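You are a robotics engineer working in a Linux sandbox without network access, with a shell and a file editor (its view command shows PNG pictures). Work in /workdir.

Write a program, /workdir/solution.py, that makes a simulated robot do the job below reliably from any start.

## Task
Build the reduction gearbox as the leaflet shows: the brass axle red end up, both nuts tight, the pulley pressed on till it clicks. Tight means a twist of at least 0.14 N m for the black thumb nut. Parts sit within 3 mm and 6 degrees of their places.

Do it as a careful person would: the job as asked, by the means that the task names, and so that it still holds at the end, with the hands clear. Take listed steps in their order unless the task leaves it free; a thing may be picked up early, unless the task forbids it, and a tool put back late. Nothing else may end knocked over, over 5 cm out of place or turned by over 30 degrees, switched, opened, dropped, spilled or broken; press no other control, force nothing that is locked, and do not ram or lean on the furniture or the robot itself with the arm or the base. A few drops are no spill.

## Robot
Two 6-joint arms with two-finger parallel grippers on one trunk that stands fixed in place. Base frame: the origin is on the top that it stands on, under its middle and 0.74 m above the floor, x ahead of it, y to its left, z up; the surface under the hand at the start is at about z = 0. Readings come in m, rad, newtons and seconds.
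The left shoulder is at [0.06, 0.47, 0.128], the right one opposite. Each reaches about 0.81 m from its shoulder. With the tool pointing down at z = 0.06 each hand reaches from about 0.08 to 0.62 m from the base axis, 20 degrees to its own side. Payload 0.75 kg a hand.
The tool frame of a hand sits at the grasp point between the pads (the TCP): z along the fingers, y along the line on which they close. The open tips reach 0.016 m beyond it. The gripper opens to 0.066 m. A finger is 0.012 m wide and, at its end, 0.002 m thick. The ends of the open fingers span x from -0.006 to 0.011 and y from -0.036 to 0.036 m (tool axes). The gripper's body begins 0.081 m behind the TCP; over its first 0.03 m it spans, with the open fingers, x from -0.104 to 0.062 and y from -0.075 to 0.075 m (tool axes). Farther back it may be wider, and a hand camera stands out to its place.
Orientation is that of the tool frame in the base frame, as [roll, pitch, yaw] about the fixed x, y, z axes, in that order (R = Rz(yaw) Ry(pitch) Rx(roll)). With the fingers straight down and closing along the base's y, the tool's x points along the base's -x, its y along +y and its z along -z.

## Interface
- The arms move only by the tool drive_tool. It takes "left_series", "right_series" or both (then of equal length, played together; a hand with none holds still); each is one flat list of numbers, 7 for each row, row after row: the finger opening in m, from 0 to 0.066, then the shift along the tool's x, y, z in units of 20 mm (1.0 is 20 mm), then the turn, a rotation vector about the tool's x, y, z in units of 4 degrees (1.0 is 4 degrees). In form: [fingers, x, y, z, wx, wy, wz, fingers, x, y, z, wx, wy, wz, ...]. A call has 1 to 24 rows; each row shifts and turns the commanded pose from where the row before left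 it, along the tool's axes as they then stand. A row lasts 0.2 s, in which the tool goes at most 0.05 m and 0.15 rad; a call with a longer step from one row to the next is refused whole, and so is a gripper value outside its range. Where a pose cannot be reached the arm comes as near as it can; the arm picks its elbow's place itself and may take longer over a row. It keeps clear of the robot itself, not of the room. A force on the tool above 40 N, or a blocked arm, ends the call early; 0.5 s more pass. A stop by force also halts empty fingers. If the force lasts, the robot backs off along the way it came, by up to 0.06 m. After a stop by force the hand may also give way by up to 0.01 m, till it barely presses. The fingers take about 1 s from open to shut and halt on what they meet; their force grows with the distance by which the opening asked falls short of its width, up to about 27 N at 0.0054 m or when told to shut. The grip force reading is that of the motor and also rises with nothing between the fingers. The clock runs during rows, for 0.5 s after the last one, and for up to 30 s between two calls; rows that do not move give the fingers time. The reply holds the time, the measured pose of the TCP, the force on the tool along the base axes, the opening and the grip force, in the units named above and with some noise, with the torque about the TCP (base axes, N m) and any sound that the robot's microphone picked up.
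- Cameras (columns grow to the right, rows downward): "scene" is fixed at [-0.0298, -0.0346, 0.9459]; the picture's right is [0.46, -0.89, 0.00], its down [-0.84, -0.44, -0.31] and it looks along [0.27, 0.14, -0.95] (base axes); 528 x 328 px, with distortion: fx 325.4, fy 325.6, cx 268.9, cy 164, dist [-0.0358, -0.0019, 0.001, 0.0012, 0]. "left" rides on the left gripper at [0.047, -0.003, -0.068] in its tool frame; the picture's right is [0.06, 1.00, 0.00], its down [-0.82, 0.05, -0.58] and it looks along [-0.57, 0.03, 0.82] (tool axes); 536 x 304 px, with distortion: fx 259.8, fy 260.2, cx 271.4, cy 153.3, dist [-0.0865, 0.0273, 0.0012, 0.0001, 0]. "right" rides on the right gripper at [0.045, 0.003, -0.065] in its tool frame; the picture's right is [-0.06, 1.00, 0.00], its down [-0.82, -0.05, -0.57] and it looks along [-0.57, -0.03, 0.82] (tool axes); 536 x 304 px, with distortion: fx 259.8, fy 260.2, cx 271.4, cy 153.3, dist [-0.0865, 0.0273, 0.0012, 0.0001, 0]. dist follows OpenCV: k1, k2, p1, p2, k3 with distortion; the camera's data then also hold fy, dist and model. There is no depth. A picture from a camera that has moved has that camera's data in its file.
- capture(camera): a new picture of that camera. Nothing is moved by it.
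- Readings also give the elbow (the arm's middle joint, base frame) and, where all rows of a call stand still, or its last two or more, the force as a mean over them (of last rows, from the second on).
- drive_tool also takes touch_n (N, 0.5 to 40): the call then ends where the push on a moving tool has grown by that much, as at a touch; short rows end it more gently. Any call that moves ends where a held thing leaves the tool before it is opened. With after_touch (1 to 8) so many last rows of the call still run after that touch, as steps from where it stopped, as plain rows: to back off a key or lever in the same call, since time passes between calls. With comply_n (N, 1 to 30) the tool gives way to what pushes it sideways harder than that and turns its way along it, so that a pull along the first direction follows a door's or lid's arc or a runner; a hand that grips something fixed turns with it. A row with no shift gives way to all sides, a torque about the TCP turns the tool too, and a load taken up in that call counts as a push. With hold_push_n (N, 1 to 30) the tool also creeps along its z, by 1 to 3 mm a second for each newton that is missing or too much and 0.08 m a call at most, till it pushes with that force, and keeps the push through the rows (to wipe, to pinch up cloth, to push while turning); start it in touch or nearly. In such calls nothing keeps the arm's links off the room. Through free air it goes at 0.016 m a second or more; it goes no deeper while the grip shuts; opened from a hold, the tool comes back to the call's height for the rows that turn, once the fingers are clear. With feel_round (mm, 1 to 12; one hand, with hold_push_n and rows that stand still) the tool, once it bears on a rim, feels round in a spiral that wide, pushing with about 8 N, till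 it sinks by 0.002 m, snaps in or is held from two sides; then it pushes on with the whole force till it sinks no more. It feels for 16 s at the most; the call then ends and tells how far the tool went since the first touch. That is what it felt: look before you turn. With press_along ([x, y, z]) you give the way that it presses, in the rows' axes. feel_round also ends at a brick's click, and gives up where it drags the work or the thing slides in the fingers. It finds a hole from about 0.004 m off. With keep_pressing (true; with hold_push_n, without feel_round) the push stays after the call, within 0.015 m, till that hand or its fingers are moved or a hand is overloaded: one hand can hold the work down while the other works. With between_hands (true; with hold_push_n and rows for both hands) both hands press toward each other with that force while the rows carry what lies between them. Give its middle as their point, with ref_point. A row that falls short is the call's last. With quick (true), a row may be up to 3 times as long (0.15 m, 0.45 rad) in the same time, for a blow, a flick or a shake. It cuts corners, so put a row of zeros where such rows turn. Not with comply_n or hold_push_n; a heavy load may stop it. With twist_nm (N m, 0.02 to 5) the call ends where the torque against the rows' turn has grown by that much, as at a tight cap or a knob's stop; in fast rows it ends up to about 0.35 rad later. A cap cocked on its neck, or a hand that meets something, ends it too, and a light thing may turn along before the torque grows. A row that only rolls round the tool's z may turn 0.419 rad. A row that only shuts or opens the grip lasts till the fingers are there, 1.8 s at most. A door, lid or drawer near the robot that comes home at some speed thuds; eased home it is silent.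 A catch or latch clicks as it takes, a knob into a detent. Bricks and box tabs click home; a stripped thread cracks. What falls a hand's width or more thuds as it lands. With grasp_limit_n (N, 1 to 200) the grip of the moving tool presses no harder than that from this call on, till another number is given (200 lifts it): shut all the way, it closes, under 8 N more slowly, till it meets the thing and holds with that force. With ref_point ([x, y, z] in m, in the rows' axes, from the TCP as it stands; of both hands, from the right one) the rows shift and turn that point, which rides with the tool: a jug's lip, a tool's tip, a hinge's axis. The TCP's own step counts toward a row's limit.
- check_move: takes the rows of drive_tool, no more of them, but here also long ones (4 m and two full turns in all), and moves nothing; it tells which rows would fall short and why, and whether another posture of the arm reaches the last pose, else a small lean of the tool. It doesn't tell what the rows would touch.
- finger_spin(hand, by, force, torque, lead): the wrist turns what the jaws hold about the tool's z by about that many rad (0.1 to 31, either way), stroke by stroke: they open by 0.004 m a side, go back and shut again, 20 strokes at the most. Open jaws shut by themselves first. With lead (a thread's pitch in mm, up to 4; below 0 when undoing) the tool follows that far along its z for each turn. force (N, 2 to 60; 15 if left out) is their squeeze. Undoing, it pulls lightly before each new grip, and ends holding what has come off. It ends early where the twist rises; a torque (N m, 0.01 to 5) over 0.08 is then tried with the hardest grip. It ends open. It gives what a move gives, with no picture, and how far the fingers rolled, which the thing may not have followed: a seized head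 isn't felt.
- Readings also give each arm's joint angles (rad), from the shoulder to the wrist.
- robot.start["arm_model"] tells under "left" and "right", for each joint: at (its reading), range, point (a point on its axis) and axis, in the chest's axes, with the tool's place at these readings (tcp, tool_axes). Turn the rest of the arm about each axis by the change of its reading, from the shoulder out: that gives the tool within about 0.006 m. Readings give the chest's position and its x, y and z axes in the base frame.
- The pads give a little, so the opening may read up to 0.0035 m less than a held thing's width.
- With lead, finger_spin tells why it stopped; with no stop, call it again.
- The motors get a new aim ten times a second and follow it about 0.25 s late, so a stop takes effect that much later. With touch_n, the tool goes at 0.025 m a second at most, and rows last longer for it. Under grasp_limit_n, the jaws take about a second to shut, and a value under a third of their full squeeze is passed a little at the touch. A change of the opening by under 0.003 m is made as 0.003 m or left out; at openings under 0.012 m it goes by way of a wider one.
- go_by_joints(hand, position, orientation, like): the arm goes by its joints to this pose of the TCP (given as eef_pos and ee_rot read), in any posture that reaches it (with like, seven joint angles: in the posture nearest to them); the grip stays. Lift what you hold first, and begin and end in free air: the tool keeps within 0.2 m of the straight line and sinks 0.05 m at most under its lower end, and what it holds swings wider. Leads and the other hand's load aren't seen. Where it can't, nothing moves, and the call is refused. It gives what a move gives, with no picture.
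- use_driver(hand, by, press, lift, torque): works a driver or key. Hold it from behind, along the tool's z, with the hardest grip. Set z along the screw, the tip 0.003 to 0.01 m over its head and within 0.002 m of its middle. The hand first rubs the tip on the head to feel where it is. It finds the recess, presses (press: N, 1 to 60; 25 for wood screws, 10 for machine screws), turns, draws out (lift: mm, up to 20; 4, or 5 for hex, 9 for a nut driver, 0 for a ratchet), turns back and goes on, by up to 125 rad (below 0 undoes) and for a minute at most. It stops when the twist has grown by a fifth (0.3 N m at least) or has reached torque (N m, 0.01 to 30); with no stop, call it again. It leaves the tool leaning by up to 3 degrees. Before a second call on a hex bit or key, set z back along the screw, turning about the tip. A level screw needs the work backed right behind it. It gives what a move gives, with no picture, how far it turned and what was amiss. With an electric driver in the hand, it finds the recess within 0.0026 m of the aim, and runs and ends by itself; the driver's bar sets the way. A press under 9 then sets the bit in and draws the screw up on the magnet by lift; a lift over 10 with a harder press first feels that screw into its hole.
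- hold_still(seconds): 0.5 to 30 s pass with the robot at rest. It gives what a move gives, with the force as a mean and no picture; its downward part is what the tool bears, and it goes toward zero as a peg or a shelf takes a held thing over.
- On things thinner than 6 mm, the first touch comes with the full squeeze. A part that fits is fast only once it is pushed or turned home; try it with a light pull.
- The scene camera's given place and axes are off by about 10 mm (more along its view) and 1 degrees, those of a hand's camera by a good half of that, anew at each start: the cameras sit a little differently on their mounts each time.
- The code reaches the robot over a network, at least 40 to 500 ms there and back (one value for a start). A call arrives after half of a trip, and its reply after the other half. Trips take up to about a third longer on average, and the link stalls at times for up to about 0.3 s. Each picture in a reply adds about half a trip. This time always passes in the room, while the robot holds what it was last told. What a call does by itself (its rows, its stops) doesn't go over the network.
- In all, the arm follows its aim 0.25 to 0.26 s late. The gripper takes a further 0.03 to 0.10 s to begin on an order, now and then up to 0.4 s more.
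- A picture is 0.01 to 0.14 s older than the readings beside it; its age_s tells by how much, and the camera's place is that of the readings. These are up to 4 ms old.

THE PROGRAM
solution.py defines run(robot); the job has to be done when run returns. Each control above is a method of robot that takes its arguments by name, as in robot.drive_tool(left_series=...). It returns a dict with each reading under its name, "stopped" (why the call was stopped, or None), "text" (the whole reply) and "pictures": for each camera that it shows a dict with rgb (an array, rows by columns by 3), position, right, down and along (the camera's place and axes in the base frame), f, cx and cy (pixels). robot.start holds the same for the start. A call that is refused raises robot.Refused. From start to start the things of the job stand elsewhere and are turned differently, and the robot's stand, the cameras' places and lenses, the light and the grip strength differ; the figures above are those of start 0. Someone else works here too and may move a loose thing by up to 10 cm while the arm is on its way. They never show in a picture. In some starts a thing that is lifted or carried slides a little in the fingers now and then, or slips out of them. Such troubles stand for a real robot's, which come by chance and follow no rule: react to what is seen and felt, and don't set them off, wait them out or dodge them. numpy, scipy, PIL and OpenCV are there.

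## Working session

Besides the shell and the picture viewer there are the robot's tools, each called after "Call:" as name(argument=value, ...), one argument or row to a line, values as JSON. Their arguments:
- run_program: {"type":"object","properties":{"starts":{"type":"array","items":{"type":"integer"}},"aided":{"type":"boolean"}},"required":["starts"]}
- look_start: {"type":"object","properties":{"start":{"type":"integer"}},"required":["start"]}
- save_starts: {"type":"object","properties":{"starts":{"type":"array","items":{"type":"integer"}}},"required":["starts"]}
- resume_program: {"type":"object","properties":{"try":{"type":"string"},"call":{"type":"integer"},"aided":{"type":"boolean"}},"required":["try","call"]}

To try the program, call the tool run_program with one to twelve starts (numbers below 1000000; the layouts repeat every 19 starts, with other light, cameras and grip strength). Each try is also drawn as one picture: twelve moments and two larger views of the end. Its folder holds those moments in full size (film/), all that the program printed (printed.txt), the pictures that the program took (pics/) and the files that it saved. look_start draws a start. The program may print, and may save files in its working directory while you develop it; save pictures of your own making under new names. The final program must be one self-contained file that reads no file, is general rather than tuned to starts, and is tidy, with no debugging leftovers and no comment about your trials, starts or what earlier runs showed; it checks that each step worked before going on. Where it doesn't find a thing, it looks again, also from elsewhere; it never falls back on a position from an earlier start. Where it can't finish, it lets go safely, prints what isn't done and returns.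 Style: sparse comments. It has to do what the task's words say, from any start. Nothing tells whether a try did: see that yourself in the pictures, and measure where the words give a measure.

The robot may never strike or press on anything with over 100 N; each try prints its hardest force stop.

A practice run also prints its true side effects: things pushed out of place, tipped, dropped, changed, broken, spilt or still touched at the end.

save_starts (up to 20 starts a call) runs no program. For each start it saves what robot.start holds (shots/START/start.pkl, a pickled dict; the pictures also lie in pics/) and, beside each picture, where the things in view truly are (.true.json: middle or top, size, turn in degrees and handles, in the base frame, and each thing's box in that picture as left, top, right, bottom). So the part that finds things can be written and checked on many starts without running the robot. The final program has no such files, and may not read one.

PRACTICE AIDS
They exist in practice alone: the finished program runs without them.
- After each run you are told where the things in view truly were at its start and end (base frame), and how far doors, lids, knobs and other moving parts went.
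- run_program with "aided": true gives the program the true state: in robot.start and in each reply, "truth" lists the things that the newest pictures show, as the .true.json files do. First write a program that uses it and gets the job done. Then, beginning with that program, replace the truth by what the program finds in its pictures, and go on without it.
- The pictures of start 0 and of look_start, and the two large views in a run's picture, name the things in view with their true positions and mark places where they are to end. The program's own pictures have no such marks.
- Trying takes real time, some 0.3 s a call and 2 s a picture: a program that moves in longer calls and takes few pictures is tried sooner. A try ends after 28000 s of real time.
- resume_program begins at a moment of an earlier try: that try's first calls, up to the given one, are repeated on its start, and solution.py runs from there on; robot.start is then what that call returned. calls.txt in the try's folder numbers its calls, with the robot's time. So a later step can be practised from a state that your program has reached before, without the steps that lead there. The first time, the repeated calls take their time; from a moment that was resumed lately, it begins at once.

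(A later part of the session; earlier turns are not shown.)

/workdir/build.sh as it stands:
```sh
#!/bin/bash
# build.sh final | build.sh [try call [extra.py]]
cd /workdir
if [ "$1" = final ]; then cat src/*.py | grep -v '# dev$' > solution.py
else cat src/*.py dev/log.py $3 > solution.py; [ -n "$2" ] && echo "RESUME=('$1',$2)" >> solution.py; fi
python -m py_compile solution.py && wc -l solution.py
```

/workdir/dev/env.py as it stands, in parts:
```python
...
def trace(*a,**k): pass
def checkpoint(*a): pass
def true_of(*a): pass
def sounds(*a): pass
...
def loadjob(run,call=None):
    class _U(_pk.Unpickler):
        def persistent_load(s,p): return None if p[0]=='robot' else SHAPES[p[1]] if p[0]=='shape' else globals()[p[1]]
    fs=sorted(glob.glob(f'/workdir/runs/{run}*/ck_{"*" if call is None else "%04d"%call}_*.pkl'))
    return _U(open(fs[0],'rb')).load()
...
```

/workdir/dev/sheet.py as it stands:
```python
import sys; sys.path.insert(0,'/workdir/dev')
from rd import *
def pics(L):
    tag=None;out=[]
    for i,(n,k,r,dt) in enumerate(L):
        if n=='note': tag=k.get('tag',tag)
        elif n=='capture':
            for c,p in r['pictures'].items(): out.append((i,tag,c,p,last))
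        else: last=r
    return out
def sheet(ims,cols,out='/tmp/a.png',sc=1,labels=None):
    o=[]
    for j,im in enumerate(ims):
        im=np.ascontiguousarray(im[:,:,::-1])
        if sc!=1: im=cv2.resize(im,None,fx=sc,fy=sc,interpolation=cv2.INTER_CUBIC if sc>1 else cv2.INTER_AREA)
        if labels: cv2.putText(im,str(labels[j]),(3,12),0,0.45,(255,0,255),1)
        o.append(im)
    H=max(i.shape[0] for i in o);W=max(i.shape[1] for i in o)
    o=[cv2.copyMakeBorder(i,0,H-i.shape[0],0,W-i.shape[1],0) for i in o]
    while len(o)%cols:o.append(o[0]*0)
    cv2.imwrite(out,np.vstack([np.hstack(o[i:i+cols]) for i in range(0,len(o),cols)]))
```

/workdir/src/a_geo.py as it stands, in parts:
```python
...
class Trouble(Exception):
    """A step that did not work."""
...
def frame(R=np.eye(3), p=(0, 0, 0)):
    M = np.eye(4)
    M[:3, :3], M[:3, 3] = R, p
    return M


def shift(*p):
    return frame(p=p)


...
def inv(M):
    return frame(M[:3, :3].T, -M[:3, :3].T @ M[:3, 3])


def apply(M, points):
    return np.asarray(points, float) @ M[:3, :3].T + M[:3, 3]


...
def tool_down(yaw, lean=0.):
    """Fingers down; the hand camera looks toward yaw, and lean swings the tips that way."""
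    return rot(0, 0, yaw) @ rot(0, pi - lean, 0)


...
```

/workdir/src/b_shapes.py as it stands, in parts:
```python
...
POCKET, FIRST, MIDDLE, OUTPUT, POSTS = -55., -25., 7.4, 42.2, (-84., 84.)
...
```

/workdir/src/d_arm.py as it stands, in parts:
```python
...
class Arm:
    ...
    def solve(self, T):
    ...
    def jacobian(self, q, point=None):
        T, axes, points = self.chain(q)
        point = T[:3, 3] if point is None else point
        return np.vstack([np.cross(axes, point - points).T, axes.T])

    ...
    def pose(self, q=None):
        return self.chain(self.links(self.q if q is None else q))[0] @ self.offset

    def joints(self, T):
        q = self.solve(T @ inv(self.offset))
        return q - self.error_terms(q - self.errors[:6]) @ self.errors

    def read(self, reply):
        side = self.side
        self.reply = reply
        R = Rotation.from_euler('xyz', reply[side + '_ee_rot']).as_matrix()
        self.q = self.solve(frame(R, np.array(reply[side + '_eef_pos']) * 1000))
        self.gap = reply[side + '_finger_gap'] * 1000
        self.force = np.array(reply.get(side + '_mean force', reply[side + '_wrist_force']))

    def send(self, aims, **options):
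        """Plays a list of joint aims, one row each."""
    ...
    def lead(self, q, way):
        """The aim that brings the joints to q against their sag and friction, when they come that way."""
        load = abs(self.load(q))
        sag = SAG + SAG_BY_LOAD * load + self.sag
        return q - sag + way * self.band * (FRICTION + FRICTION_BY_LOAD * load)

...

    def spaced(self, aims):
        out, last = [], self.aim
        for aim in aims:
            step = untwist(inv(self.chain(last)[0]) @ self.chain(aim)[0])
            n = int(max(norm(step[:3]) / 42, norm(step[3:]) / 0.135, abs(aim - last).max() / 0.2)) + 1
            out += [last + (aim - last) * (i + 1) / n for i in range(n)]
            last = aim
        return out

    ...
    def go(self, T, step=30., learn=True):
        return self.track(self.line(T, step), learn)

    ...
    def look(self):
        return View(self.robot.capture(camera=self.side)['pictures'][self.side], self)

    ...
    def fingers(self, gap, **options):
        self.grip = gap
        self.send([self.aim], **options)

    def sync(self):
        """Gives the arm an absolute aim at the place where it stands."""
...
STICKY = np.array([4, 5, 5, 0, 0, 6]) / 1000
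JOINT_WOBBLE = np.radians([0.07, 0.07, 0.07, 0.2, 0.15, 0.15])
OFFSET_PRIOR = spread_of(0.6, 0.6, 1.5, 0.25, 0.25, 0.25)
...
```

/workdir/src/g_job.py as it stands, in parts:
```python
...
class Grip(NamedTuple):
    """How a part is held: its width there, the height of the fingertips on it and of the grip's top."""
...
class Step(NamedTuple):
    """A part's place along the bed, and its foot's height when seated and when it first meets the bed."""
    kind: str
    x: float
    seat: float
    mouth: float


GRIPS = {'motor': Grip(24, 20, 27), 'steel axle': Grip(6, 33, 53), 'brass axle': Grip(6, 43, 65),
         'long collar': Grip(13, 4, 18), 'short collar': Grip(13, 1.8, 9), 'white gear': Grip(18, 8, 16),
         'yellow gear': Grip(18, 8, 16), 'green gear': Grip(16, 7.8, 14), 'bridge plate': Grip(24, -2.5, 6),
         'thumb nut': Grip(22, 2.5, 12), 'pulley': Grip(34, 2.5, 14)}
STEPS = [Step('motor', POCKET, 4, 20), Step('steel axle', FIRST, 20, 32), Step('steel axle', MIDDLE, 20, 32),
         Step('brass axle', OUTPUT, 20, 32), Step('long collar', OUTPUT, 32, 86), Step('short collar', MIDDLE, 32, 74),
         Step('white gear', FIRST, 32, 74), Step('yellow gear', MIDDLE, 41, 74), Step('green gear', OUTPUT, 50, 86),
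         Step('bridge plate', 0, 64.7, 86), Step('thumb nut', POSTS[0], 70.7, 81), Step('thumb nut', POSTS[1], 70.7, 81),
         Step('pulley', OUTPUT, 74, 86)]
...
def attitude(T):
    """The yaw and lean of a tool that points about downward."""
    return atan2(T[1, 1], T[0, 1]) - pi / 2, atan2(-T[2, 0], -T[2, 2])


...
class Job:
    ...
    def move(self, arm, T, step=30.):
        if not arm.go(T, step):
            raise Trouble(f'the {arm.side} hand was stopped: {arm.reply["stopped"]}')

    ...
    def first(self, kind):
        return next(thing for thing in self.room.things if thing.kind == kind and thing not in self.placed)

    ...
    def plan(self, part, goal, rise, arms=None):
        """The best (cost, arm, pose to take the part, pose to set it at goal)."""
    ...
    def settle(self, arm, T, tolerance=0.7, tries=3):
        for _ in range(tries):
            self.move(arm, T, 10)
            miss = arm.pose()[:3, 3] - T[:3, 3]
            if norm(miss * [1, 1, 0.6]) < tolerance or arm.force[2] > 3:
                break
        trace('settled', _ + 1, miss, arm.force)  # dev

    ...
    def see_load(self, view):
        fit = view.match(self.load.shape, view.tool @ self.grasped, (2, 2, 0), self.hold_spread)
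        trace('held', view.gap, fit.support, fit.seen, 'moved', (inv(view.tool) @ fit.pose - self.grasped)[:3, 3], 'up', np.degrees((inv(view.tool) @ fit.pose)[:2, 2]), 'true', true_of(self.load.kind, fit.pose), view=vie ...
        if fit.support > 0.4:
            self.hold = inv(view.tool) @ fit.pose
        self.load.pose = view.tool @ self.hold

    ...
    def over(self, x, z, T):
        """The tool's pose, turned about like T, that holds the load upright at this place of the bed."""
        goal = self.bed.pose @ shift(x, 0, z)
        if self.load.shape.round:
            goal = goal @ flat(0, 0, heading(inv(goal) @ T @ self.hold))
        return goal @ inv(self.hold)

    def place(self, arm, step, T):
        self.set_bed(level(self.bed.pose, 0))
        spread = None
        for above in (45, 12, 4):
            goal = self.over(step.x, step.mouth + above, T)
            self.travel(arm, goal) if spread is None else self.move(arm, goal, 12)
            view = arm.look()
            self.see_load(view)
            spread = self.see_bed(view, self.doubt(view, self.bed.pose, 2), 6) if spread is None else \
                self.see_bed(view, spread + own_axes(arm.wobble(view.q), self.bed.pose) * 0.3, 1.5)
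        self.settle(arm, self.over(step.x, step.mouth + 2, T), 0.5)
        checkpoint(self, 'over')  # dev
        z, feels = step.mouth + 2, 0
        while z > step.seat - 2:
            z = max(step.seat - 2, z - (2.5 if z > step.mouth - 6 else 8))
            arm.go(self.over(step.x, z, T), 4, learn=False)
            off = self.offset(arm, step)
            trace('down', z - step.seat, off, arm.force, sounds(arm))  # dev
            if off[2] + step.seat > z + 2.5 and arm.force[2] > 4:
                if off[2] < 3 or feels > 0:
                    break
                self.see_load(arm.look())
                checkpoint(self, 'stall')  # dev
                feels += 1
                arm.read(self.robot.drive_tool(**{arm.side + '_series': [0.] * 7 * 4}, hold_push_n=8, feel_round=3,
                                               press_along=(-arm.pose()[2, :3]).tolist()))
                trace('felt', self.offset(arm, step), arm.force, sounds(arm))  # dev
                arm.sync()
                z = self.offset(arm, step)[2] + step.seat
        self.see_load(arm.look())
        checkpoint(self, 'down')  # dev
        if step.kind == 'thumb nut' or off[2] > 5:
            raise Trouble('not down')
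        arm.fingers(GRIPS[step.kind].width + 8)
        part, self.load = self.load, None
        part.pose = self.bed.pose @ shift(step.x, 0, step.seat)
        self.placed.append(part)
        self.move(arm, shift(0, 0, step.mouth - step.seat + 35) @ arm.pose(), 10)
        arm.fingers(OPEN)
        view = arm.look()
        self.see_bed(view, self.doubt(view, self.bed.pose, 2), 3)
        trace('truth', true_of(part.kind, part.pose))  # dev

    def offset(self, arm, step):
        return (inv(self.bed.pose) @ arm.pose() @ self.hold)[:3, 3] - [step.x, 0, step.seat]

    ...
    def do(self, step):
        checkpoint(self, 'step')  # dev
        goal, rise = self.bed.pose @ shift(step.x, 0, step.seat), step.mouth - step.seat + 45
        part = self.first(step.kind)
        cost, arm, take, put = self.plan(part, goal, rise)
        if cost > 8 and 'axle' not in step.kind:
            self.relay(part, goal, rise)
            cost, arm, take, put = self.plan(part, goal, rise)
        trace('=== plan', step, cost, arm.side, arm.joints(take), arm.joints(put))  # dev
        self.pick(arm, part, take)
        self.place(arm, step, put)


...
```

```bash
cd /workdir && python - <<'E'
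p='src/g_job.py'; s=open(p).read()
s=s.replace("'motor': Grip(24, 20, 27), 'steel axle': Grip(6, 33, 53), 'brass axle': Grip(6, 43, 65)","'motor': Grip(24, 10, 27), 'steel axle': Grip(6, 28, 48), 'brass axle': Grip(6, 30, 50)")
a=s.index("        self.settle(arm, self.over(step.x, step.mouth + 2, T), 0.5)");b=s.index("        arm.fingers(GRIPS[step.kind].width + 8)")
s=s[:a]+'''        checkpoint(self, 'over')  # dev
        self.insert(arm, step, T)
        self.release(arm, step)

    def insert(self, arm, step, T):
        z, feels = step.mouth + 4, 0
        end = step.seat - 2 if step.kind != 'motor' else 11
        while z > end:
            z = max(end, z - (2.5 if z > step.mouth - 6 else 7))
            arm.go(self.over(step.x, z, T), 4, learn=z > step.mouth + 1)
            off = self.offset(arm, step)
            trace('down', z - step.seat, off, arm.force, sounds(arm))  # dev
            if off[2] + step.seat > z + 2 and arm.force[2] > 3.5:
                if off[2] + step.seat < end + 5 or feels > 1:
                    break
                self.see_load(arm.look())
                checkpoint(self, 'stall')  # dev
                feels += 1
                arm.read(self.robot.drive_tool(**{arm.side + '_series': [0.] * 7 * 4}, hold_push_n=4, feel_round=3,
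                                               press_along=(-arm.pose()[2, :3]).tolist()))
                trace('felt', self.offset(arm, step), arm.force, sounds(arm))  # dev
                arm.sync()
                self.see_load(arm.look())
                z = self.offset(arm, step)[2] + step.seat
        self.see_load(arm.look())
        checkpoint(self, 'down')  # dev
        if step.kind == 'thumb nut' or self.offset(arm, step)[2] + step.seat > end + 7:
            raise Trouble('not down')

    def release(self, arm, step):
'''+s[b:]
s=s.replace("for above in (45, 12, 4):","for above in (45, 14, 6):").replace("z, feels = step.mouth + 4, 0","z, feels = step.mouth + 6, 0")
open(p,'w').write(s)
E
./build.sh 012_start6 68
```

```text
1294 solution.py
```

Call:
resume_program(
  try="012_start6",
  call=68,
  aided=true,
)

```text
start 6: the program crashed; ended at 130 s after 0 calls; force stops 0; side effects: none; picture: runs/015_start6/film.png
truly, at the start (base frame, m): gearbox bed middle [0.16, 0.133, 0.041], turned 117.0 degrees; pinion motor middle [0.283, -0.013, 0.018], turned -123.0 degrees; long collar middle [0.305, 0.04, 0.009], turned -62.0 degrees; white nylon gear middle [0.331, 0.097, 0.008], turned 73.0 degrees; yellow nylon gear middle [0.401, 0.218, 0.008], turned 174.0 degrees; green nylon gear middle [0.444, 0.393, 0.007], turned -30.0 degrees; bridge plate middle [0.415, 0.05, 0.015], turned -90.0 degrees; black thumb nut middle [0.27, 0.097, 0.006], turned 92.0 degrees; black thumb nut middle [0.23, -0.023, 0.006], turned 108.0 degrees; output pulley middle [0.47, 0.101, 0.007], turned 11.0 degrees; drive wheel middle [0.365, -0.41, 0.03], turned 90.0 degrees; robot chassis middle [0.31, -0.56, 0.042], turned -90.0 degrees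; brass thumb nut middle [0.41, -0.34, 0.008], turned -90.0 degrees; tall spacer middle [0.345, -0.335, 0.014], turned -90.0 degrees; yellow drive motor middle [0.245, -0.415, 0.011], turned -90.0 degrees; brass thumb nut middle [0.41, -0.284, 0.008], turned -90.0 degrees
truly, at the end (base frame, m): gearbox bed middle [0.16, 0.133, 0.041], turned 117.0 degrees; pinion motor middle [0.283, -0.013, 0.018], turned -123.0 degrees; short steel axle middle [0.23, 0.373, 0.031], turned -90.0 degrees; short steel axle middle [0.23, 0.335, 0.031], turned -90.0 degrees; long output axle middle [0.23, 0.297, 0.037], turned -90.0 degrees; short collar middle [0.289, 0.27, 0.005], turned -15.0 degrees; long collar middle [0.305, 0.04, 0.009], turned -62.0 degrees; white nylon gear middle [0.331, 0.097, 0.008], turned 73.0 degrees; yellow nylon gear middle [0.401, 0.218, 0.008], turned 174.0 degrees; green nylon gear middle [0.444, 0.393, 0.007], turned -30.0 degrees; bridge plate middle [0.415, 0.05, 0.015], turned -90.0 degrees; black thumb nut middle [0.27, 0.097, 0.006], turned 92.0 degrees; output pulley middle [0.47, 0.101, 0.007], turned 11.0 degrees; tall spacer middle [0.345, -0.285, 0.014], turned -90.0 degrees; long battery cell middle [0.273, -0.315, 0.012], turned -90.0 degrees
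Traceback (most recent call last):
  File "solution.py", line 1290, in run
    try: main(job)
         ~~~~^^^^^
  File "solution.py", line 1293, in main
    for step in STEPS[len(job.placed):]: job.do(step)
                                         ~~~~~~^^^^^^
  File "solution.py", line 1214, in do
    self.relay(part, goal, rise)
    ~~~~~~~~~~^^^^^^^^^^^^^^^^^^
  File "solution.py", line 1199, in relay
    _, (_, arm, take, put), pose = best
    ^^^^^^^^^^^^^^^^^^^^^^^^^^^^
ValueError: not enough values to unpack (expected 3, got 2)
```

```bash
cd /workdir && python - <<'E'
p='src/g_job.py'; s=open(p).read()
s=s.replace('''    seat: float
    mouth: float
''','''    seat: float
    mouth: float

    @property
    def low(self):
        """How far down the hand can go with the part."""
        return max(self.seat, 23 - GRIPS[self.kind].tips)
''')
s=s.replace("end = step.seat - 2 if step.kind != 'motor' else 11","end = step.low - 2")
s=s.replace("goal, rise = self.bed.pose @ shift(step.x, 0, step.seat), step.mouth - step.seat + 45","goal, rise = self.bed.pose @ shift(step.x, 0, step.low), step.mouth - step.low + 45")
open(p,'w').write(s)
E
./build.sh 012_start6 68; python - <<'E'
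exec(open('/workdir/dev/env.py').read())
job=loadjob('012_start6',68)
for step in STEPS:
    goal, rise = job.bed.pose @ shift(step.x, 0, step.low), step.mouth - step.low + 45
    part=job.first(step.kind); c,arm,take,put=job.plan(part,goal,rise)
    print(step.kind,round(c,1),arm and (arm.side,np.degrees(attitude(take)),np.degrees(attitude(put))-[117,0]))
    part.pose=job.bed.pose@shift(step.x,0,step.seat); job.placed.append(part)
E
```

```text
1299 solution.py
motor 2.4 ('left', array([-120.,    8.]), array([-192.,    8.]))
steel axle 0.0 ('left', array([-15.,   0.]), array([-192.,    0.]))
steel axle 0.0 ('left', array([-60.,   0.]), array([-192.,    0.]))
brass axle 0.0 ('left', array([-45.,   0.]), array([-192.,    0.]))
long collar 0.3 ('left', array([-90.,   0.]), array([-192.,    0.]))
short collar 0.4 ('left', array([-45.,   0.]), array([-192.,    0.]))
white gear 0.0 ('left', array([-45.,   0.]), array([-192.,    0.]))
yellow gear 0.0 ('left', array([-15.,   0.]), array([-192.,    0.]))
green gear 0.1 ('left', array([-90.,   0.]), array([-192.,    0.]))
bridge plate 2.7 ('left', array([89.96, -8.  ]), array([-179.95,   -8.  ]))
thumb nut 1.7 ('left', array([-120.,    0.]), array([-177.,    0.]))
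thumb nut 1.6 ('left', array([-60.,   0.]), array([-177.,    0.]))
pulley 1.6 ('left', array([-180.,   -8.]), array([-177.,   -8.]))
```

Call:
resume_program(
  try="012_start6",
  call=68,
  aided=true,
)

```text
start 6: the program ran to its end; ended at 486 s after 244 calls; force stops 0; side effects: gb axle on the floor; gb gear is still touched; picture: runs/016_start6/film.png
truly, at the start (base frame, m): gearbox bed middle [0.16, 0.133, 0.041], turned 117.0 degrees; pinion motor middle [0.283, -0.013, 0.018], turned -123.0 degrees; long collar middle [0.305, 0.04, 0.009], turned -62.0 degrees; white nylon gear middle [0.331, 0.097, 0.008], turned 73.0 degrees; yellow nylon gear middle [0.401, 0.218, 0.008], turned 174.0 degrees; green nylon gear middle [0.444, 0.393, 0.007], turned -30.0 degrees; bridge plate middle [0.415, 0.05, 0.015], turned -90.0 degrees; black thumb nut middle [0.27, 0.097, 0.006], turned 92.0 degrees; black thumb nut middle [0.23, -0.023, 0.006], turned 108.0 degrees; output pulley middle [0.47, 0.101, 0.007], turned 11.0 degrees; drive wheel middle [0.365, -0.41, 0.03], turned 90.0 degrees; robot chassis middle [0.31, -0.56, 0.042], turned -90.0 degrees; brass thumb nut middle [0.41, -0.34, 0.008], turned -90.0 degrees; tall spacer middle [0.345, -0.335, 0.014], turned -90.0 degrees; yellow drive motor middle [0.245, -0.415, 0.011], turned -90.0 degrees; brass thumb nut middle [0.41, -0.284, 0.008], turned -90.0 degrees
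truly, at the end (base frame, m): gearbox bed middle [0.16, 0.133, 0.041], turned 117.0 degrees; pinion motor middle [0.185, 0.084, 0.033], turned -78.0 degrees; short collar middle [0.157, 0.139, 0.039], turned -45.0 degrees; white nylon gear middle [0.171, 0.109, 0.084], turned 44.0 degrees; yellow nylon gear middle [0.401, 0.218, 0.008], turned 174.0 degrees; green nylon gear middle [0.444, 0.393, 0.007], turned -30.0 degrees; bridge plate middle [0.415, 0.05, 0.015], turned -90.0 degrees; black thumb nut middle [0.27, 0.097, 0.006], turned 92.0 degrees; black thumb nut middle [0.23, -0.023, 0.006], turned 108.0 degrees; output pulley middle [0.47, 0.101, 0.007], turned 11.0 degrees; robot chassis middle [0.31, -0.56, 0.042], turned -90.0 degrees; yellow drive motor middle [0.245, -0.415, 0.011], turned -90.0 degrees; drive wheel middle [0.365, -0.41, 0.03], turned 90.0 degrees; tall spacer middle [0.345, -0.335, 0.014], turned -90.0 degrees; long battery cell middle [0.273, -0.315, 0.012], turned -90.0 degrees; long battery cell middle [0.227, -0.315, 0.012], turned -90.0 degrees
moved [ 0.2  0.  -0.2] up [ 0.6 -0.3] true [157, 139] foot 34 tilt 0
[277] bed 0.78 0.49 [ 0.1  0.1  0.1  0.  -0.  -0. ] sd [0.2 0.1 0.3 0.2 0.2 0.1]
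[277] truth [157, 139] foot 34 tilt 0
[277] === plan Step(kind='white gear', x=-25.0, seat=32, mouth=74) 0.02 left [-0.9  0.5  1.6  0.   1.1 -0.1] [-1.3  0.2  1.9  0.   1.   0.1]
[279] far white gear 0.43 1.00 [ 0.   2.8 -1.2  0.1  0.2 -0.2]
[281] settled 1 [-0.3 -0.8 -0.6] [-0.5  0.9 -1.4]
[282] near 0.45 0.78 [ 1.  -2.6  0.1 -0.2  0.   8.1] z -1.08 in tool [-0.2 -0.2 41.4]
[283] settled 1 [ 0.6 -1.2 -0.2] [ 0.7 -1.  -0.9]
[284] near 0.96 0.76 [-2.1 -0.5  2.1 -0.1 -0.   5.1] z 1.03 in tool [ 4.7 -1.1 27.1]
[286] settled 2 [-0.2  0.1 -0.4] [-0.5  1.2  0. ]
[287] near 0.95 0.71 [ 0.   0.4  0.1  0.  -0.  -0.1] z 1.10 in tool [ 2.2  0.2 23.7]
[288] shut 14.60 24.50 [-0.   0.1 -0.3]
[290] held 14.60 0.83 0.64 moved [ 0.2  0.1 -0.2] up [-0.1  0.4] true [331, 96] foot 31 tilt 0
[293] held 14.60 0.77 0.63 moved [ 0.1  0.1 -0.1] up [0.1 0.2] true [171, 107] foot 116 tilt 0
[293] bed 0.72 0.12 [-0.3  0.1 -0.   0.2  0.   0.5] sd [0.2 0.2 0.7 0.3 0.3 0.3]
[295] held 14.60 0.80 0.64 moved [ 0.2  0.1 -0.1] up [-0.1  0.3] true [171, 110] foot 88 tilt 0
[295] bed 0.67 0.14 [-0.  -0.4  1.1  0.1  0.  -0.5] sd [0.2 0.1 0.3 0.2 0.2 0.1]
[297] held 14.60 0.79 0.64 moved [ 0.2  0.1 -0.2] up [-0.   0.4] true [172, 109] foot 81 tilt 0
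[297] bed 0.68 0.14 [ 0.5  0.3  0.3  0.4 -0.  -0. ] sd [0.2 0.1 0.2 0.1 0.2 0.1]
[298] down 45.50 [ 2.  -0.4 45.7] [-0.7  0.8 -0.6] 
[299] down 43.00 [-0.1  0.3 43.7] [-0.3  0.1 -1. ] 
[300] down 40.50 [-1.   0.1 43.3] [-0.7  0.9  0.7] 
[301] down 38.00 [-3.6  0.7 43. ] [-0.4 -0.4  6.9] 
[302] held 14.60 0.78 0.64 moved [ 0.2  0.1 -0.2] up [-0.2  0.3] true [173, 106] foot 75 tilt 1
[303] felt [-3.2 -1.8 43.2] [0.1 0.4 5.1] ['the left tool went since the first touch: [0.0021, 0.0015, 0.0]']
[305] held 14.60 0.80 0.64 moved [ 0.2  0.1 -0.1] up [-0.2  0.2] true [175, 108] foot 76 tilt 1
[306] down 40.58 [-1.6  0.4 43.3] [-0.9  0.9  5. ] 
[307] held 14.60 0.81 0.64 moved [ 0.1  0.1 -0.1] up [-0.2  0.2] true [172, 108] foot 76 tilt 0
[308] felt [-2.2 -1.7 43.4] [-0.   0.4  5. ] ['the left tool went since the first touch: [0.002, 0.0015, 0.0]']
[310] held 14.60 0.81 0.64 moved [ 0.2  0.1 -0.1] up [-0.4  0.1] true [175, 109] foot 76 tilt 1
[311] down 40.91 [-0.6  0.9 43.2] [-0.2  0.5  4.2] 
[312] held 14.60 0.80 0.64 moved [ 0.2  0.1 -0.1] up [-0.3  0.2] true [171, 109] foot 76 tilt 0
[312] TROUBLE not down
```

```bash
cd /workdir && grep -v -E '^\[[0-9]+\] (settled|near|bed )' runs/016_start6/printed.txt | cut -c1-190 | sed 's/stopped in row . (left hand)://; s/the left tool went since the first touch/went/' | head -130
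```

```text
[68] === plan Step(kind='motor', x=-55.0, seat=4, mouth=20) 2.37 left [-1.1  0.7  1.2 -0.1  1.1  1.1] [-1.3  0.2  1.9 -0.   0.8  0.1]
[71] far motor 0.44 1.00 [ 2.3  5.  -0.1  0.2  0.1  0.3]
[80] shut 22.60 25.10 [ 0.1 -0.6 -0.4]
[82] held 22.60 0.92 0.70 moved [ 0.6 -0.1  0.8] up [-7.8  0.2] true [285, -15] foot 28 tilt 0
[86] held 22.60 0.78 0.70 moved [0.5 0.  0.5] up [-7.3  0.1] true [185, 86] foot 65 tilt 1
[88] held 22.60 0.79 0.69 moved [-0.7 -0.2  1.1] up [-6.1  0.3] true [184, 83] foot 33 tilt 1
[90] held 22.60 0.76 0.69 moved [-0.9 -0.2  1.3] up [-5.9  0.4] true [185, 85] foot 28 tilt 2
[91] down 19.50 [-1.5 -1.  19.9] [-0.2  0.  -0.9] 
[92] down 17.00 [-0.6  0.7 16.9] [ 1.1 -0.9 -1.3] 
[93] down 14.50 [-0.3 -0.6 14.2] [-0.4 -0.2 -0.4] 
[94] down 12.00 [-1.4 -0.2 14.3] [0.4 0.1 0.5] 
[95] down 9.50 [-0.8  0.2 10.7] [-0.6  0.3 -1.5] 
[96] down 7 [-0.7  0.4  9. ] [-0.9  1.4 -0.6] 
[97] held 22.60 0.82 0.70 moved [ 0.3 -0.1  1. ] up [-7.5  0.2] true [185, 84] foot 15 tilt 2
[101] truth [185, 84] foot 15 tilt 2
[101] === plan Step(kind='steel axle', x=-25.0, seat=20, mouth=32) 0.00 left [-0.5 -0.3  2.6  0.   0.9 -0.2] [-1.3  0.2  1.9  0.   1.1  0.1]
[104] far steel axle 0.66 0.71 [-0.7 -1.5 -0.7  0.   0.4 -0.1]
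[112] shut 4.70 25.00 [-0.4  0.9 -0.1]
[114] held 4.70 0.71 0.32 moved [-1.6 -0.1 -0.2] up [1.5 0.1] true [229, 374] foot 34 tilt 1
[118] held 4.70 0.66 0.35 moved [-1.   0.3  0.3] up [ 0.6 -0.4] true [173, 109] foot 78 tilt 1
[120] held 4.70 0.71 0.35 moved [-0.  -0.1  0.2] up [-0.5  0.1] true [171, 110] foot 50 tilt 1
[122] held 4.70 0.70 0.38 moved [0.  0.4 0.5] up [-0.7 -0.4] true [171, 110] foot 41 tilt 2
[123] down 15.50 [-0.9  0.2 16.2] [ 0.2  1.7 -0.4] 
[124] down 13.00 [ 0.7 -1.5 12.3] [0.3 0.1 0. ] 
[125] down 10.50 [ 2.2 -0.1 10.1] [-0.5  0.6 -0.5] 
[126] down 8.00 [ 1.  -0.7  9.9] [-0.8  0.8 -0.2] 
[127] down 5.50 [ 1.4 -0.9  5.1] [0. 1. 0.] 
[128] down -1.50 [ 1.1 -0.6 -0.9] [-0.6  2.2  2.3] 
[129] down -2 [ 0.9 -0.6 -0.9] [-0.8  2.  -0.5] 
[130] held 4.70 0.66 0.38 moved [0.7 0.1 0.4] up [-2.2 -0.3] true [171, 111] foot 22 tilt 0
[134] truth [171, 111] foot 22 tilt 1
[134] === plan Step(kind='steel axle', x=7.4, seat=20, mouth=32) 0.00 left [-0.7 -0.3  2.5  0.   0.9  0.4] [-1.3  0.1  2.   0.   1.   0. ]
[137] far steel axle 0.65 0.71 [-0.6 -1.6 -0.2 -0.2 -0.   0. ]
[147] shut 4.60 24.90 [ 0.7 -0.1  0. ]
[149] held 4.60 0.82 0.31 moved [-1.1 -0.1 -0.3] up [0.8 0. ] true [229, 335] foot 35 tilt 1
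[153] held 4.60 0.56 0.34 moved [-1.5  0.4 -0.6] up [-0.6  0.4] true [156, 137] foot 78 tilt 1
[155] held 4.60 0.81 0.32 moved [-1.2  0.1  0.7] up [ 0.1 -0.1] true [155, 139] foot 46 tilt 2
[157] held 4.60 0.54 0.41 moved [ 2.9 -0.9  0.8] up [-1.1  0.8] true [157, 139] foot 40 tilt 1
[158] down 15.50 [ 0.2 -0.4 14.6] [ 0.  -0.1 -0.5] 
[159] down 13.00 [ 1.   0.8 12.6] [-0.9  2.  -0.4] 
[160] down 10.50 [-0.5  0.9 11.8] [-0.5  0.8  0.3] 
[161] down 8.00 [-2.4  0.9 11.5] [0.8 0.3 5.1] 
[162] held 4.60 0.93 0.34 moved [-1.   0.   0.2] up [-0.5  0.1] true [158, 133] foot 34 tilt 1
[163] felt [-11.7   6.1  -0. ] [-0.1  0.   4.4] ['went: [-0.0023, -0.0063, -0.0124]', ' it sank and bears again, or is held f
[165] held 4.60 0.68 0.34 moved [-0.8 -0.2 -1.4] up [-0.4  0.4] true [156, 127] foot 22 tilt 5
[166] down -2 [-4.2  4.5  1.1] [-0.3 -2.2  1. ] 
[167] held 4.70 0.55 0.41 moved [ 2.9 -0.9  0.4] up [-1.6  1. ] true [154, 132] foot 22 tilt 11
[171] truth [171, 111] foot 22 tilt 0
[171] === plan Step(kind='brass axle', x=42.2, seat=20, mouth=32) 0.00 left [-0.8 -0.2  2.4  0.   0.9  0. ] [-1.3  0.   2.1  0.   1.   0. ]
[174] far brass axle 0.79 0.75 [-1.6 -1.1 -0.8  0.   0.1  0.2]
[182] shut 4.70 25.20 [0.2 0.2 0.3]
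[184] held 4.70 0.72 0.40 moved [-0.2  0.   0.2] up [ 0.1 -0.2] true [230, 297] foot 34 tilt 1
[188] held 4.70 0.81 0.40 moved [-0.3  0.   0.2] up [ 0.1 -0.2] true [141, 170] foot 78 tilt 0
[190] held 4.70 0.85 0.38 moved [-0.4 -0.   0.2] up [ 0.3 -0.2] true [142, 170] foot 50 tilt 0
[192] held 4.70 0.84 0.40 moved [-0.1  0.   0.1] up [ 0.2 -0.2] true [141, 170] foot 41 tilt 0
[193] down 15.50 [ 1.   0.9 15.9] [-1.2  0.7  0. ] 
[194] down 13.00 [ 0.9  0.6 12.7] [ 0.2  0.9 -0.7] 
[195] down 10.50 [-0.3  0.3 11. ] [1.1 1.2 0.5] 
[196] down 8.00 [ 0.6 -0.1  8.1] [0.9 1.9 0.4] 
[197] down 5.50 [ 0.6 -0.3  5.5] [ 0.5 -0.9 -0.4] 
[198] down -1.50 [ 0.3  0.1 -0.7] [-0.3  1.5  0.4] 
[199] down -2 [ 0.3 -0.  -0.7] [-0.1  0.4  1.3] 
[200] held 4.70 0.57 0.37 moved [-1.7 -0.1 -0.4] up [ 1.6 -0. ] true [141, 170] foot 22 tilt 0
[204] truth [141, 171] foot 22 tilt 0
[204] === plan Step(kind='long collar', x=42.2, seat=32, mouth=86) 0.33 left [-1.1  0.6  1.4  0.   1.1  0.5] [-1.3  0.   2.2  0.   0.9  0. ]
[207] far long collar 0.88 1.00 [-0.3 -0.9 -1.1 -0.   0.   0.2]
[215] shut 11.80 25.10 [-0.   0.3 -0.1]
[217] held 11.80 0.63 0.52 moved [ 0.  -0.1  0.5] up [-0.8  0.3] true [306, 39] foot 30 tilt 1
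[220] held 11.80 0.77 0.54 moved [ 0.3  0.  -0.3] up [0.2 0. ] true [140, 169] foot 135 tilt 1
[222] held 11.80 0.69 0.54 moved [ 0.2 -0.1 -0. ] up [-0.3 -0.1] true [141, 171] foot 102 tilt 0
[224] held 11.80 0.73 0.54 moved [ 0.3 -0.1 -0.2] up [ 0.3 -0.1] true [140, 170] foot 95 tilt 1
[225] down 57.50 [-0.2 -0.1 56.7] [ 0.4  0.3 -0.8] 
[226] down 55.00 [ 0.5 -0.5 53.7] [-0.9  0.1 -0.1] 
[227] down 52.50 [-0.8  0.1 52.9] [ 0.1 -1.5  0.3] 
[228] down 50.00 [ 0.9 -0.8 49.1] [ 0.  -0.2 -0.6] 
[229] down 47.50 [ 0.1  0.5 47.2] [ 1.2 -1.  -0.8] 
[230] down 40.50 [ 1.5  0.1 39.7] [ 0.1  1.  -1.1] 
[231] down 33.50 [ 1.4  0.4 32.7] [ 0.3  0.3 -0.8] 
[232] down 26.50 [ 0.8  0.1 26.7] [-0.4 -0.4 -0.9] 
[233] down 19.50 [ 0.8  0.1 19.8] [-1.5 -0.4  0. ] 
[234] down 12.50 [ 0.7 -0.1 12.8] [-0.4 -0.5 -0.8] 
[235] down 5.50 [ 0.8 -0.5  5.4] [ 0.  -0.6 -0.3] 
[236] down -1.50 [ 0.6 -0.2 -1.2] [-0.9  0.4  1.1] 
[237] down -2 [-0.5  0.4 -0.9] [-0.4 -0.1  4.2] 
[238] held 11.80 0.58 0.52 moved [ 2.   0.1 -1.2] up [-1.7  0.4] true [141, 170] foot 34 tilt 0
[242] truth [140, 170] foot 34 tilt 0
[242] === plan Step(kind='short collar', x=7.4, seat=32, mouth=74) 0.37 left [-0.7  0.1  2.2  0.   0.8  0.1] [-1.3  0.1  2.   0.   1.   0. ]
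[244] far short collar 0.91 1.00 [-1.   0.6 -1.2  0.1  0.2  1.5]
[252] shut 11.80 24.70 [-0.3  0.5 -0.2]
[254] held 11.80 0.82 0.63 moved [-0.1 -0.   0.1] up [ 0.8 -0.2] true [289, 270] foot 30 tilt 0
[257] held 11.80 0.83 0.63 moved [-0.1 -0.   0.1] up [ 0.7 -0.2] true [159, 139] foot 122 tilt 1
[259] held 11.80 0.77 0.63 moved [ 0.1  0.  -0.2] up [ 0.2 -0.3] true [156, 138] foot 91 tilt 0
[261] held 11.80 0.85 0.63 moved [-0. -0.  0.] up [ 0.7 -0.3] true [156, 140] foot 83 tilt 0
[262] down 45.50 [ 0.9  0.6 45.9] [-0.5  0.4 -0.3] 
[263] down 43.00 [-0.6  0.2 42. ] [ 0.  -0.9 -0.8] 
[264] down 40.50 [ 0.1  0.1 40.4] [0.  1.3 0.7] 
[265] down 38.00 [-0.  -0.2 36.9] [ 1.1 -0.6  0. ] 
[266] down 35.50 [-0.5 -0.6 34.6] [ 0.5 -0.8  0.2] 
[267] down 28.50 [ 1.6 -0.  27.3] [-0.7  0.9 -0.1] 
[268] down 21.50 [ 1.  -0.1 19.7] [ 0.   0.7 -0.5] 
[269] down 14.50 [ 1.1 -0.5 13.4] [ 0.1 -0.6  0.1] 
[270] down 7.50 [ 1.2 -0.1  6.7] [-0.7  1.2  0.7] 
[271] down 0.50 [ 0.3 -0.3 -0.3] [ 0.1 -0.8  0.9] 
[272] down -2 [-0.1 -0.3 -0.3] [1.  0.5 4.8] 
[273] held 11.80 0.67 0.63 moved [ 0.2  0.  -0.2] up [ 0.6 -0.3] true [157, 139] foot 34 tilt 0
[277] truth [157, 139] foot 34 tilt 0
[277] === plan Step(kind='white gear', x=-25.0, seat=32, mouth=74) 0.02 left [-0.9  0.5  1.6  0.   1.1 -0.1] [-1.3  0.2  1.9  0.   1.   0.1]
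[279] far white gear 0.43 1.00 [ 0.   2.8 -1.2  0.1  0.2 -0.2]
[288] shut 14.60 24.50 [-0.   0.1 -0.3]
[290] held 14.60 0.83 0.64 moved [ 0.2  0.1 -0.2] up [-0.1  0.4] true [331, 96] foot 31 tilt 0
[293] held 14.60 0.77 0.63 moved [ 0.1  0.1 -0.1] up [0.1 0.2] true [171, 107] foot 116 tilt 0
[295] held 14.60 0.80 0.64 moved [ 0.2  0.1 -0.1] up [-0.1  0.3] true [171, 110] foot 88 tilt 0
[297] held 14.60 0.79 0.64 moved [ 0.2  0.1 -0.2] up [-0.   0.4] true [172, 109] foot 81 tilt 0
[298] down 45.50 [ 2.  -0.4 45.7] [-0.7  0.8 -0.6] 
[299] down 43.00 [-0.1  0.3 43.7] [-0.3  0.1 -1. ] 
[300] down 40.50 [-1.   0.1 43.3] [-0.7  0.9  0.7] 
[301] down 38.00 [-3.6  0.7 43. ] [-0.4 -0.4  6.9] 
[302] held 14.60 0.78 0.64 moved [ 0.2  0.1 -0.2] up [-0.2  0.3] true [173, 106] foot 75 tilt 1
[303] felt [-3.2 -1.8 43.2] [0.1 0.4 5.1] ['went: [0.0021, 0.0015, 0.0]']
[305] held 14.60 0.80 0.64 moved [ 0.2  0.1 -0.1] up [-0.2  0.2] true [175, 108] foot 76 tilt 1
[306] down 40.58 [-1.6  0.4 43.3] [-0.9  0.9  5. ] 
[307] held 14.60 0.81 0.64 moved [ 0.1  0.1 -0.1] up [-0.2  0.2] true [172, 108] foot 76 tilt 0
[308] felt [-2.2 -1.7 43.4] [-0.   0.4  5. ] ['went: [0.002, 0.0015, 0.0]']
[310] held 14.60 0.81 0.64 moved [ 0.2  0.1 -0.1] up [-0.4  0.1] true [175, 109] foot 76 tilt 1
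[311] down 40.91 [-0.6  0.9 43.2] [-0.2  0.5  4.2] 
[312] held 14.60 0.80 0.64 moved [ 0.2  0.1 -0.1] up [-0.3  0.2] true [171, 109] foot 76 tilt 0
[312] TROUBLE not down
```

View /workdir/runs/016_start6/film.png

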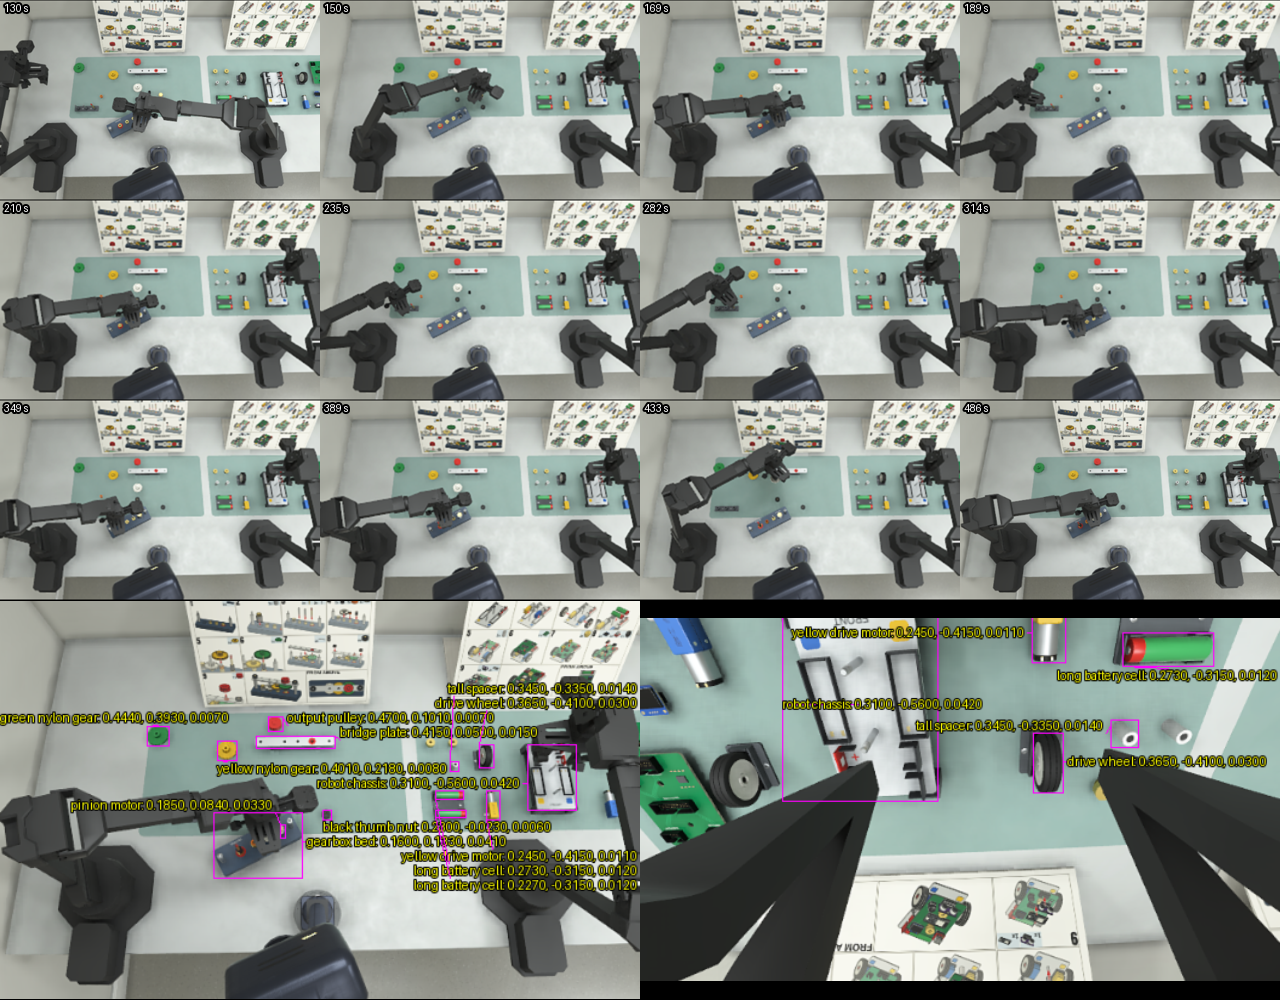

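```bash
cd /workdir && python - <<'E'
p='src/d_arm.py'; s=open(p).read()
s=s.replace('''    def spaced(self, aims):''','''    def press(self, T, point, force, circles=(), **options):
        """Bears straight down at a point of the tool, which the wrist may lead round in circles.

        An aim that merely lay lower would make the soft arm slide outward.
        """
        q = self.joints(T)
        J = self.jacobian(q, apply(T, point))
        give = -J[2] * force / STIFFNESS
        way = np.sign(give) * [0, 1, 1, 0, 0, 0]
        aims, last = [self.lead(q, way) + give] * 2, np.zeros(2)
        for radius in circles:
            for angle in np.arange(8) * pi / 4:
                turn = np.linalg.solve(J[:2, 3:5], [radius * cos(angle), radius * sin(angle)])
                way[3:5], last = np.sign(turn - last), turn
                aims.append(self.lead(q + np.r_[0, 0, 0, turn, 0], way) + give)
        way[3:5] = 0
        return self.send(self.spaced(aims + [self.lead(q, way) + give] * 2), **options)

    def spaced(self, aims):''')
s=s.replace("JOINT_WOBBLE =","STIFFNESS = np.array([160, 320, 320, 70, 70, 70]) * 1000.\nJOINT_WOBBLE =")
open(p,'w').write(s)
E
cat > /tmp/x.py <<'E'
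def main(job):
    arm=job.arms[1]; r=job.robot; pt=np.array([4.,0,17.5])
    def show(tag):
        v=arm.look(); trace(tag,apply(inv(job.bed.pose)@arm.pose(),pt)-[POCKET,0,0],arm.force,true_of('motor',arm.pose()),sounds(arm),view=v)
    R=tool_down(attitude(arm.pose())[0],0)
    at=lambda z: frame(R,apply(job.bed.pose,[POCKET,0,z])-R@pt)
    arm.fingers(0)
    job.move(arm,at(60),10); job.settle(arm,at(53)); show('over')
    for z in (51,49,47):
        arm.go(at(z),4,False); show(z)
        if arm.force[2]>1.5: break
    for n in (3,6,10,15,20,28):
        z=apply(inv(job.bed.pose)@arm.pose(),pt)[2]
        arm.press(at(z),pt,n); show(n)
    for n in (10,10):
        z=apply(inv(job.bed.pose)@arm.pose(),pt)[2]
        arm.press(at(z),pt,n,(1.5,2.5)); show(('c',n))
    job.move(arm,at(70),10); show('up')
E
./build.sh 016_start6 101 /tmp/x.py
```

```text
1336 solution.py
```

Call:
resume_program(
  try="016_start6",
  call=101,
  aided=true,
)

```text
start 6: the program ran to its end; ended at 214 s after 29 calls; force stops 0; side effects: none; picture: runs/017_start6/film.png
truly, at the start (base frame, m): gearbox bed middle [0.16, 0.133, 0.041], turned 117.0 degrees; pinion motor middle [0.283, -0.013, 0.018], turned -123.0 degrees; long collar middle [0.305, 0.04, 0.009], turned -62.0 degrees; white nylon gear middle [0.331, 0.097, 0.008], turned 73.0 degrees; yellow nylon gear middle [0.401, 0.218, 0.008], turned 174.0 degrees; green nylon gear middle [0.444, 0.393, 0.007], turned -30.0 degrees; bridge plate middle [0.415, 0.05, 0.015], turned -90.0 degrees; black thumb nut middle [0.27, 0.097, 0.006], turned 92.0 degrees; black thumb nut middle [0.23, -0.023, 0.006], turned 108.0 degrees; output pulley middle [0.47, 0.101, 0.007], turned 11.0 degrees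; drive wheel middle [0.365, -0.41, 0.03], turned 90.0 degrees; robot chassis middle [0.31, -0.56, 0.042], turned -90.0 degrees; brass thumb nut middle [0.41, -0.34, 0.008], turned -90.0 degrees; tall spacer middle [0.345, -0.335, 0.014], turned -90.0 degrees; yellow drive motor middle [0.245, -0.415, 0.011], turned -90.0 degrees; brass thumb nut middle [0.41, -0.284, 0.008], turned -90.0 degrees
truly, at the end (base frame, m): gearbox bed middle [0.16, 0.133, 0.041], turned 117.0 degrees; pinion motor middle [0.185, 0.084, 0.024], turned -79.0 degrees; long collar middle [0.305, 0.04, 0.009], turned -62.0 degrees; white nylon gear middle [0.331, 0.097, 0.008], turned 73.0 degrees; yellow nylon gear middle [0.401, 0.218, 0.008], turned 174.0 degrees; green nylon gear middle [0.444, 0.393, 0.007], turned -30.0 degrees; bridge plate middle [0.415, 0.05, 0.015], turned -90.0 degrees; black thumb nut middle [0.27, 0.097, 0.006], turned 92.0 degrees; black thumb nut middle [0.23, -0.023, 0.006], turned 108.0 degrees; output pulley middle [0.47, 0.101, 0.007], turned 11.0 degrees; robot chassis middle [0.31, -0.56, 0.042], turned -90.0 degrees; yellow drive motor middle [0.245, -0.415, 0.011], turned -90.0 degrees; drive wheel middle [0.365, -0.41, 0.03], turned 90.0 degrees; tall spacer middle [0.345, -0.335, 0.014], turned -90.0 degrees; long battery cell middle [0.273, -0.315, 0.012], turned -90.0 degrees; long battery cell middle [0.227, -0.315, 0.012], turned -90.0 degrees
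[105] settled 2 [ 0.  -0.1 -0.8] [-0.2 -0.6 -0.2]
[106] over [-0.1  0.1 52.2] [-0.2 -0.6 -0.2] [185, 84] foot 15 tilt 2 
[108] 51 [-0.1  0.1 51. ] [ 0.2 -0.3 -0.6] [185, 84] foot 15 tilt 2 
[110] 49 [-0.2  0.1 50. ] [ 0.1 -1.3 -0.8] [185, 84] foot 15 tilt 2 
[112] 47 [ 0.3  0.4 48.7] [-0.4  2.1 -0.5] [185, 84] foot 14 tilt 2 
[114] 3 [ 0.5  0.3 47.9] [-0.4 -0.   3.1] [185, 84] foot 14 tilt 1 
[116] 6 [ 0.4  0.1 46.4] [ 0.2 -1.1  4.1] [185, 84] foot 12 tilt 0 
[118] 10 [ 1.1 -0.  41.8] [ 0.3 -2.   4.3] [185, 85] foot 7 tilt 1 
[120] 15 [ 0.3  0.6 40.3] [ 0.2 -0.4 14. ] [185, 84] foot 6 tilt 0 
[122] 20 [ 0.3  0.7 40.3] [ 0.2  0.3 21.1] [185, 84] foot 6 tilt 0 
[124] 28 [ 0.3  0.7 40.2] [-0.2 -0.2 27.3] [185, 84] foot 6 tilt 0 
[126] ('c', 10) [ 0.3  0.6 40.3] [ 0.5  1.  14.3] [185, 84] foot 6 tilt 0 
[128] ('c', 10) [ 0.3  0.5 40.3] [ 0.3  1.2 16. ] [185, 84] foot 6 tilt 0 
[130] up [ 1.4  0.1 70. ] [0.3 0.  0.6] [185, 84] foot 6 tilt 0
```

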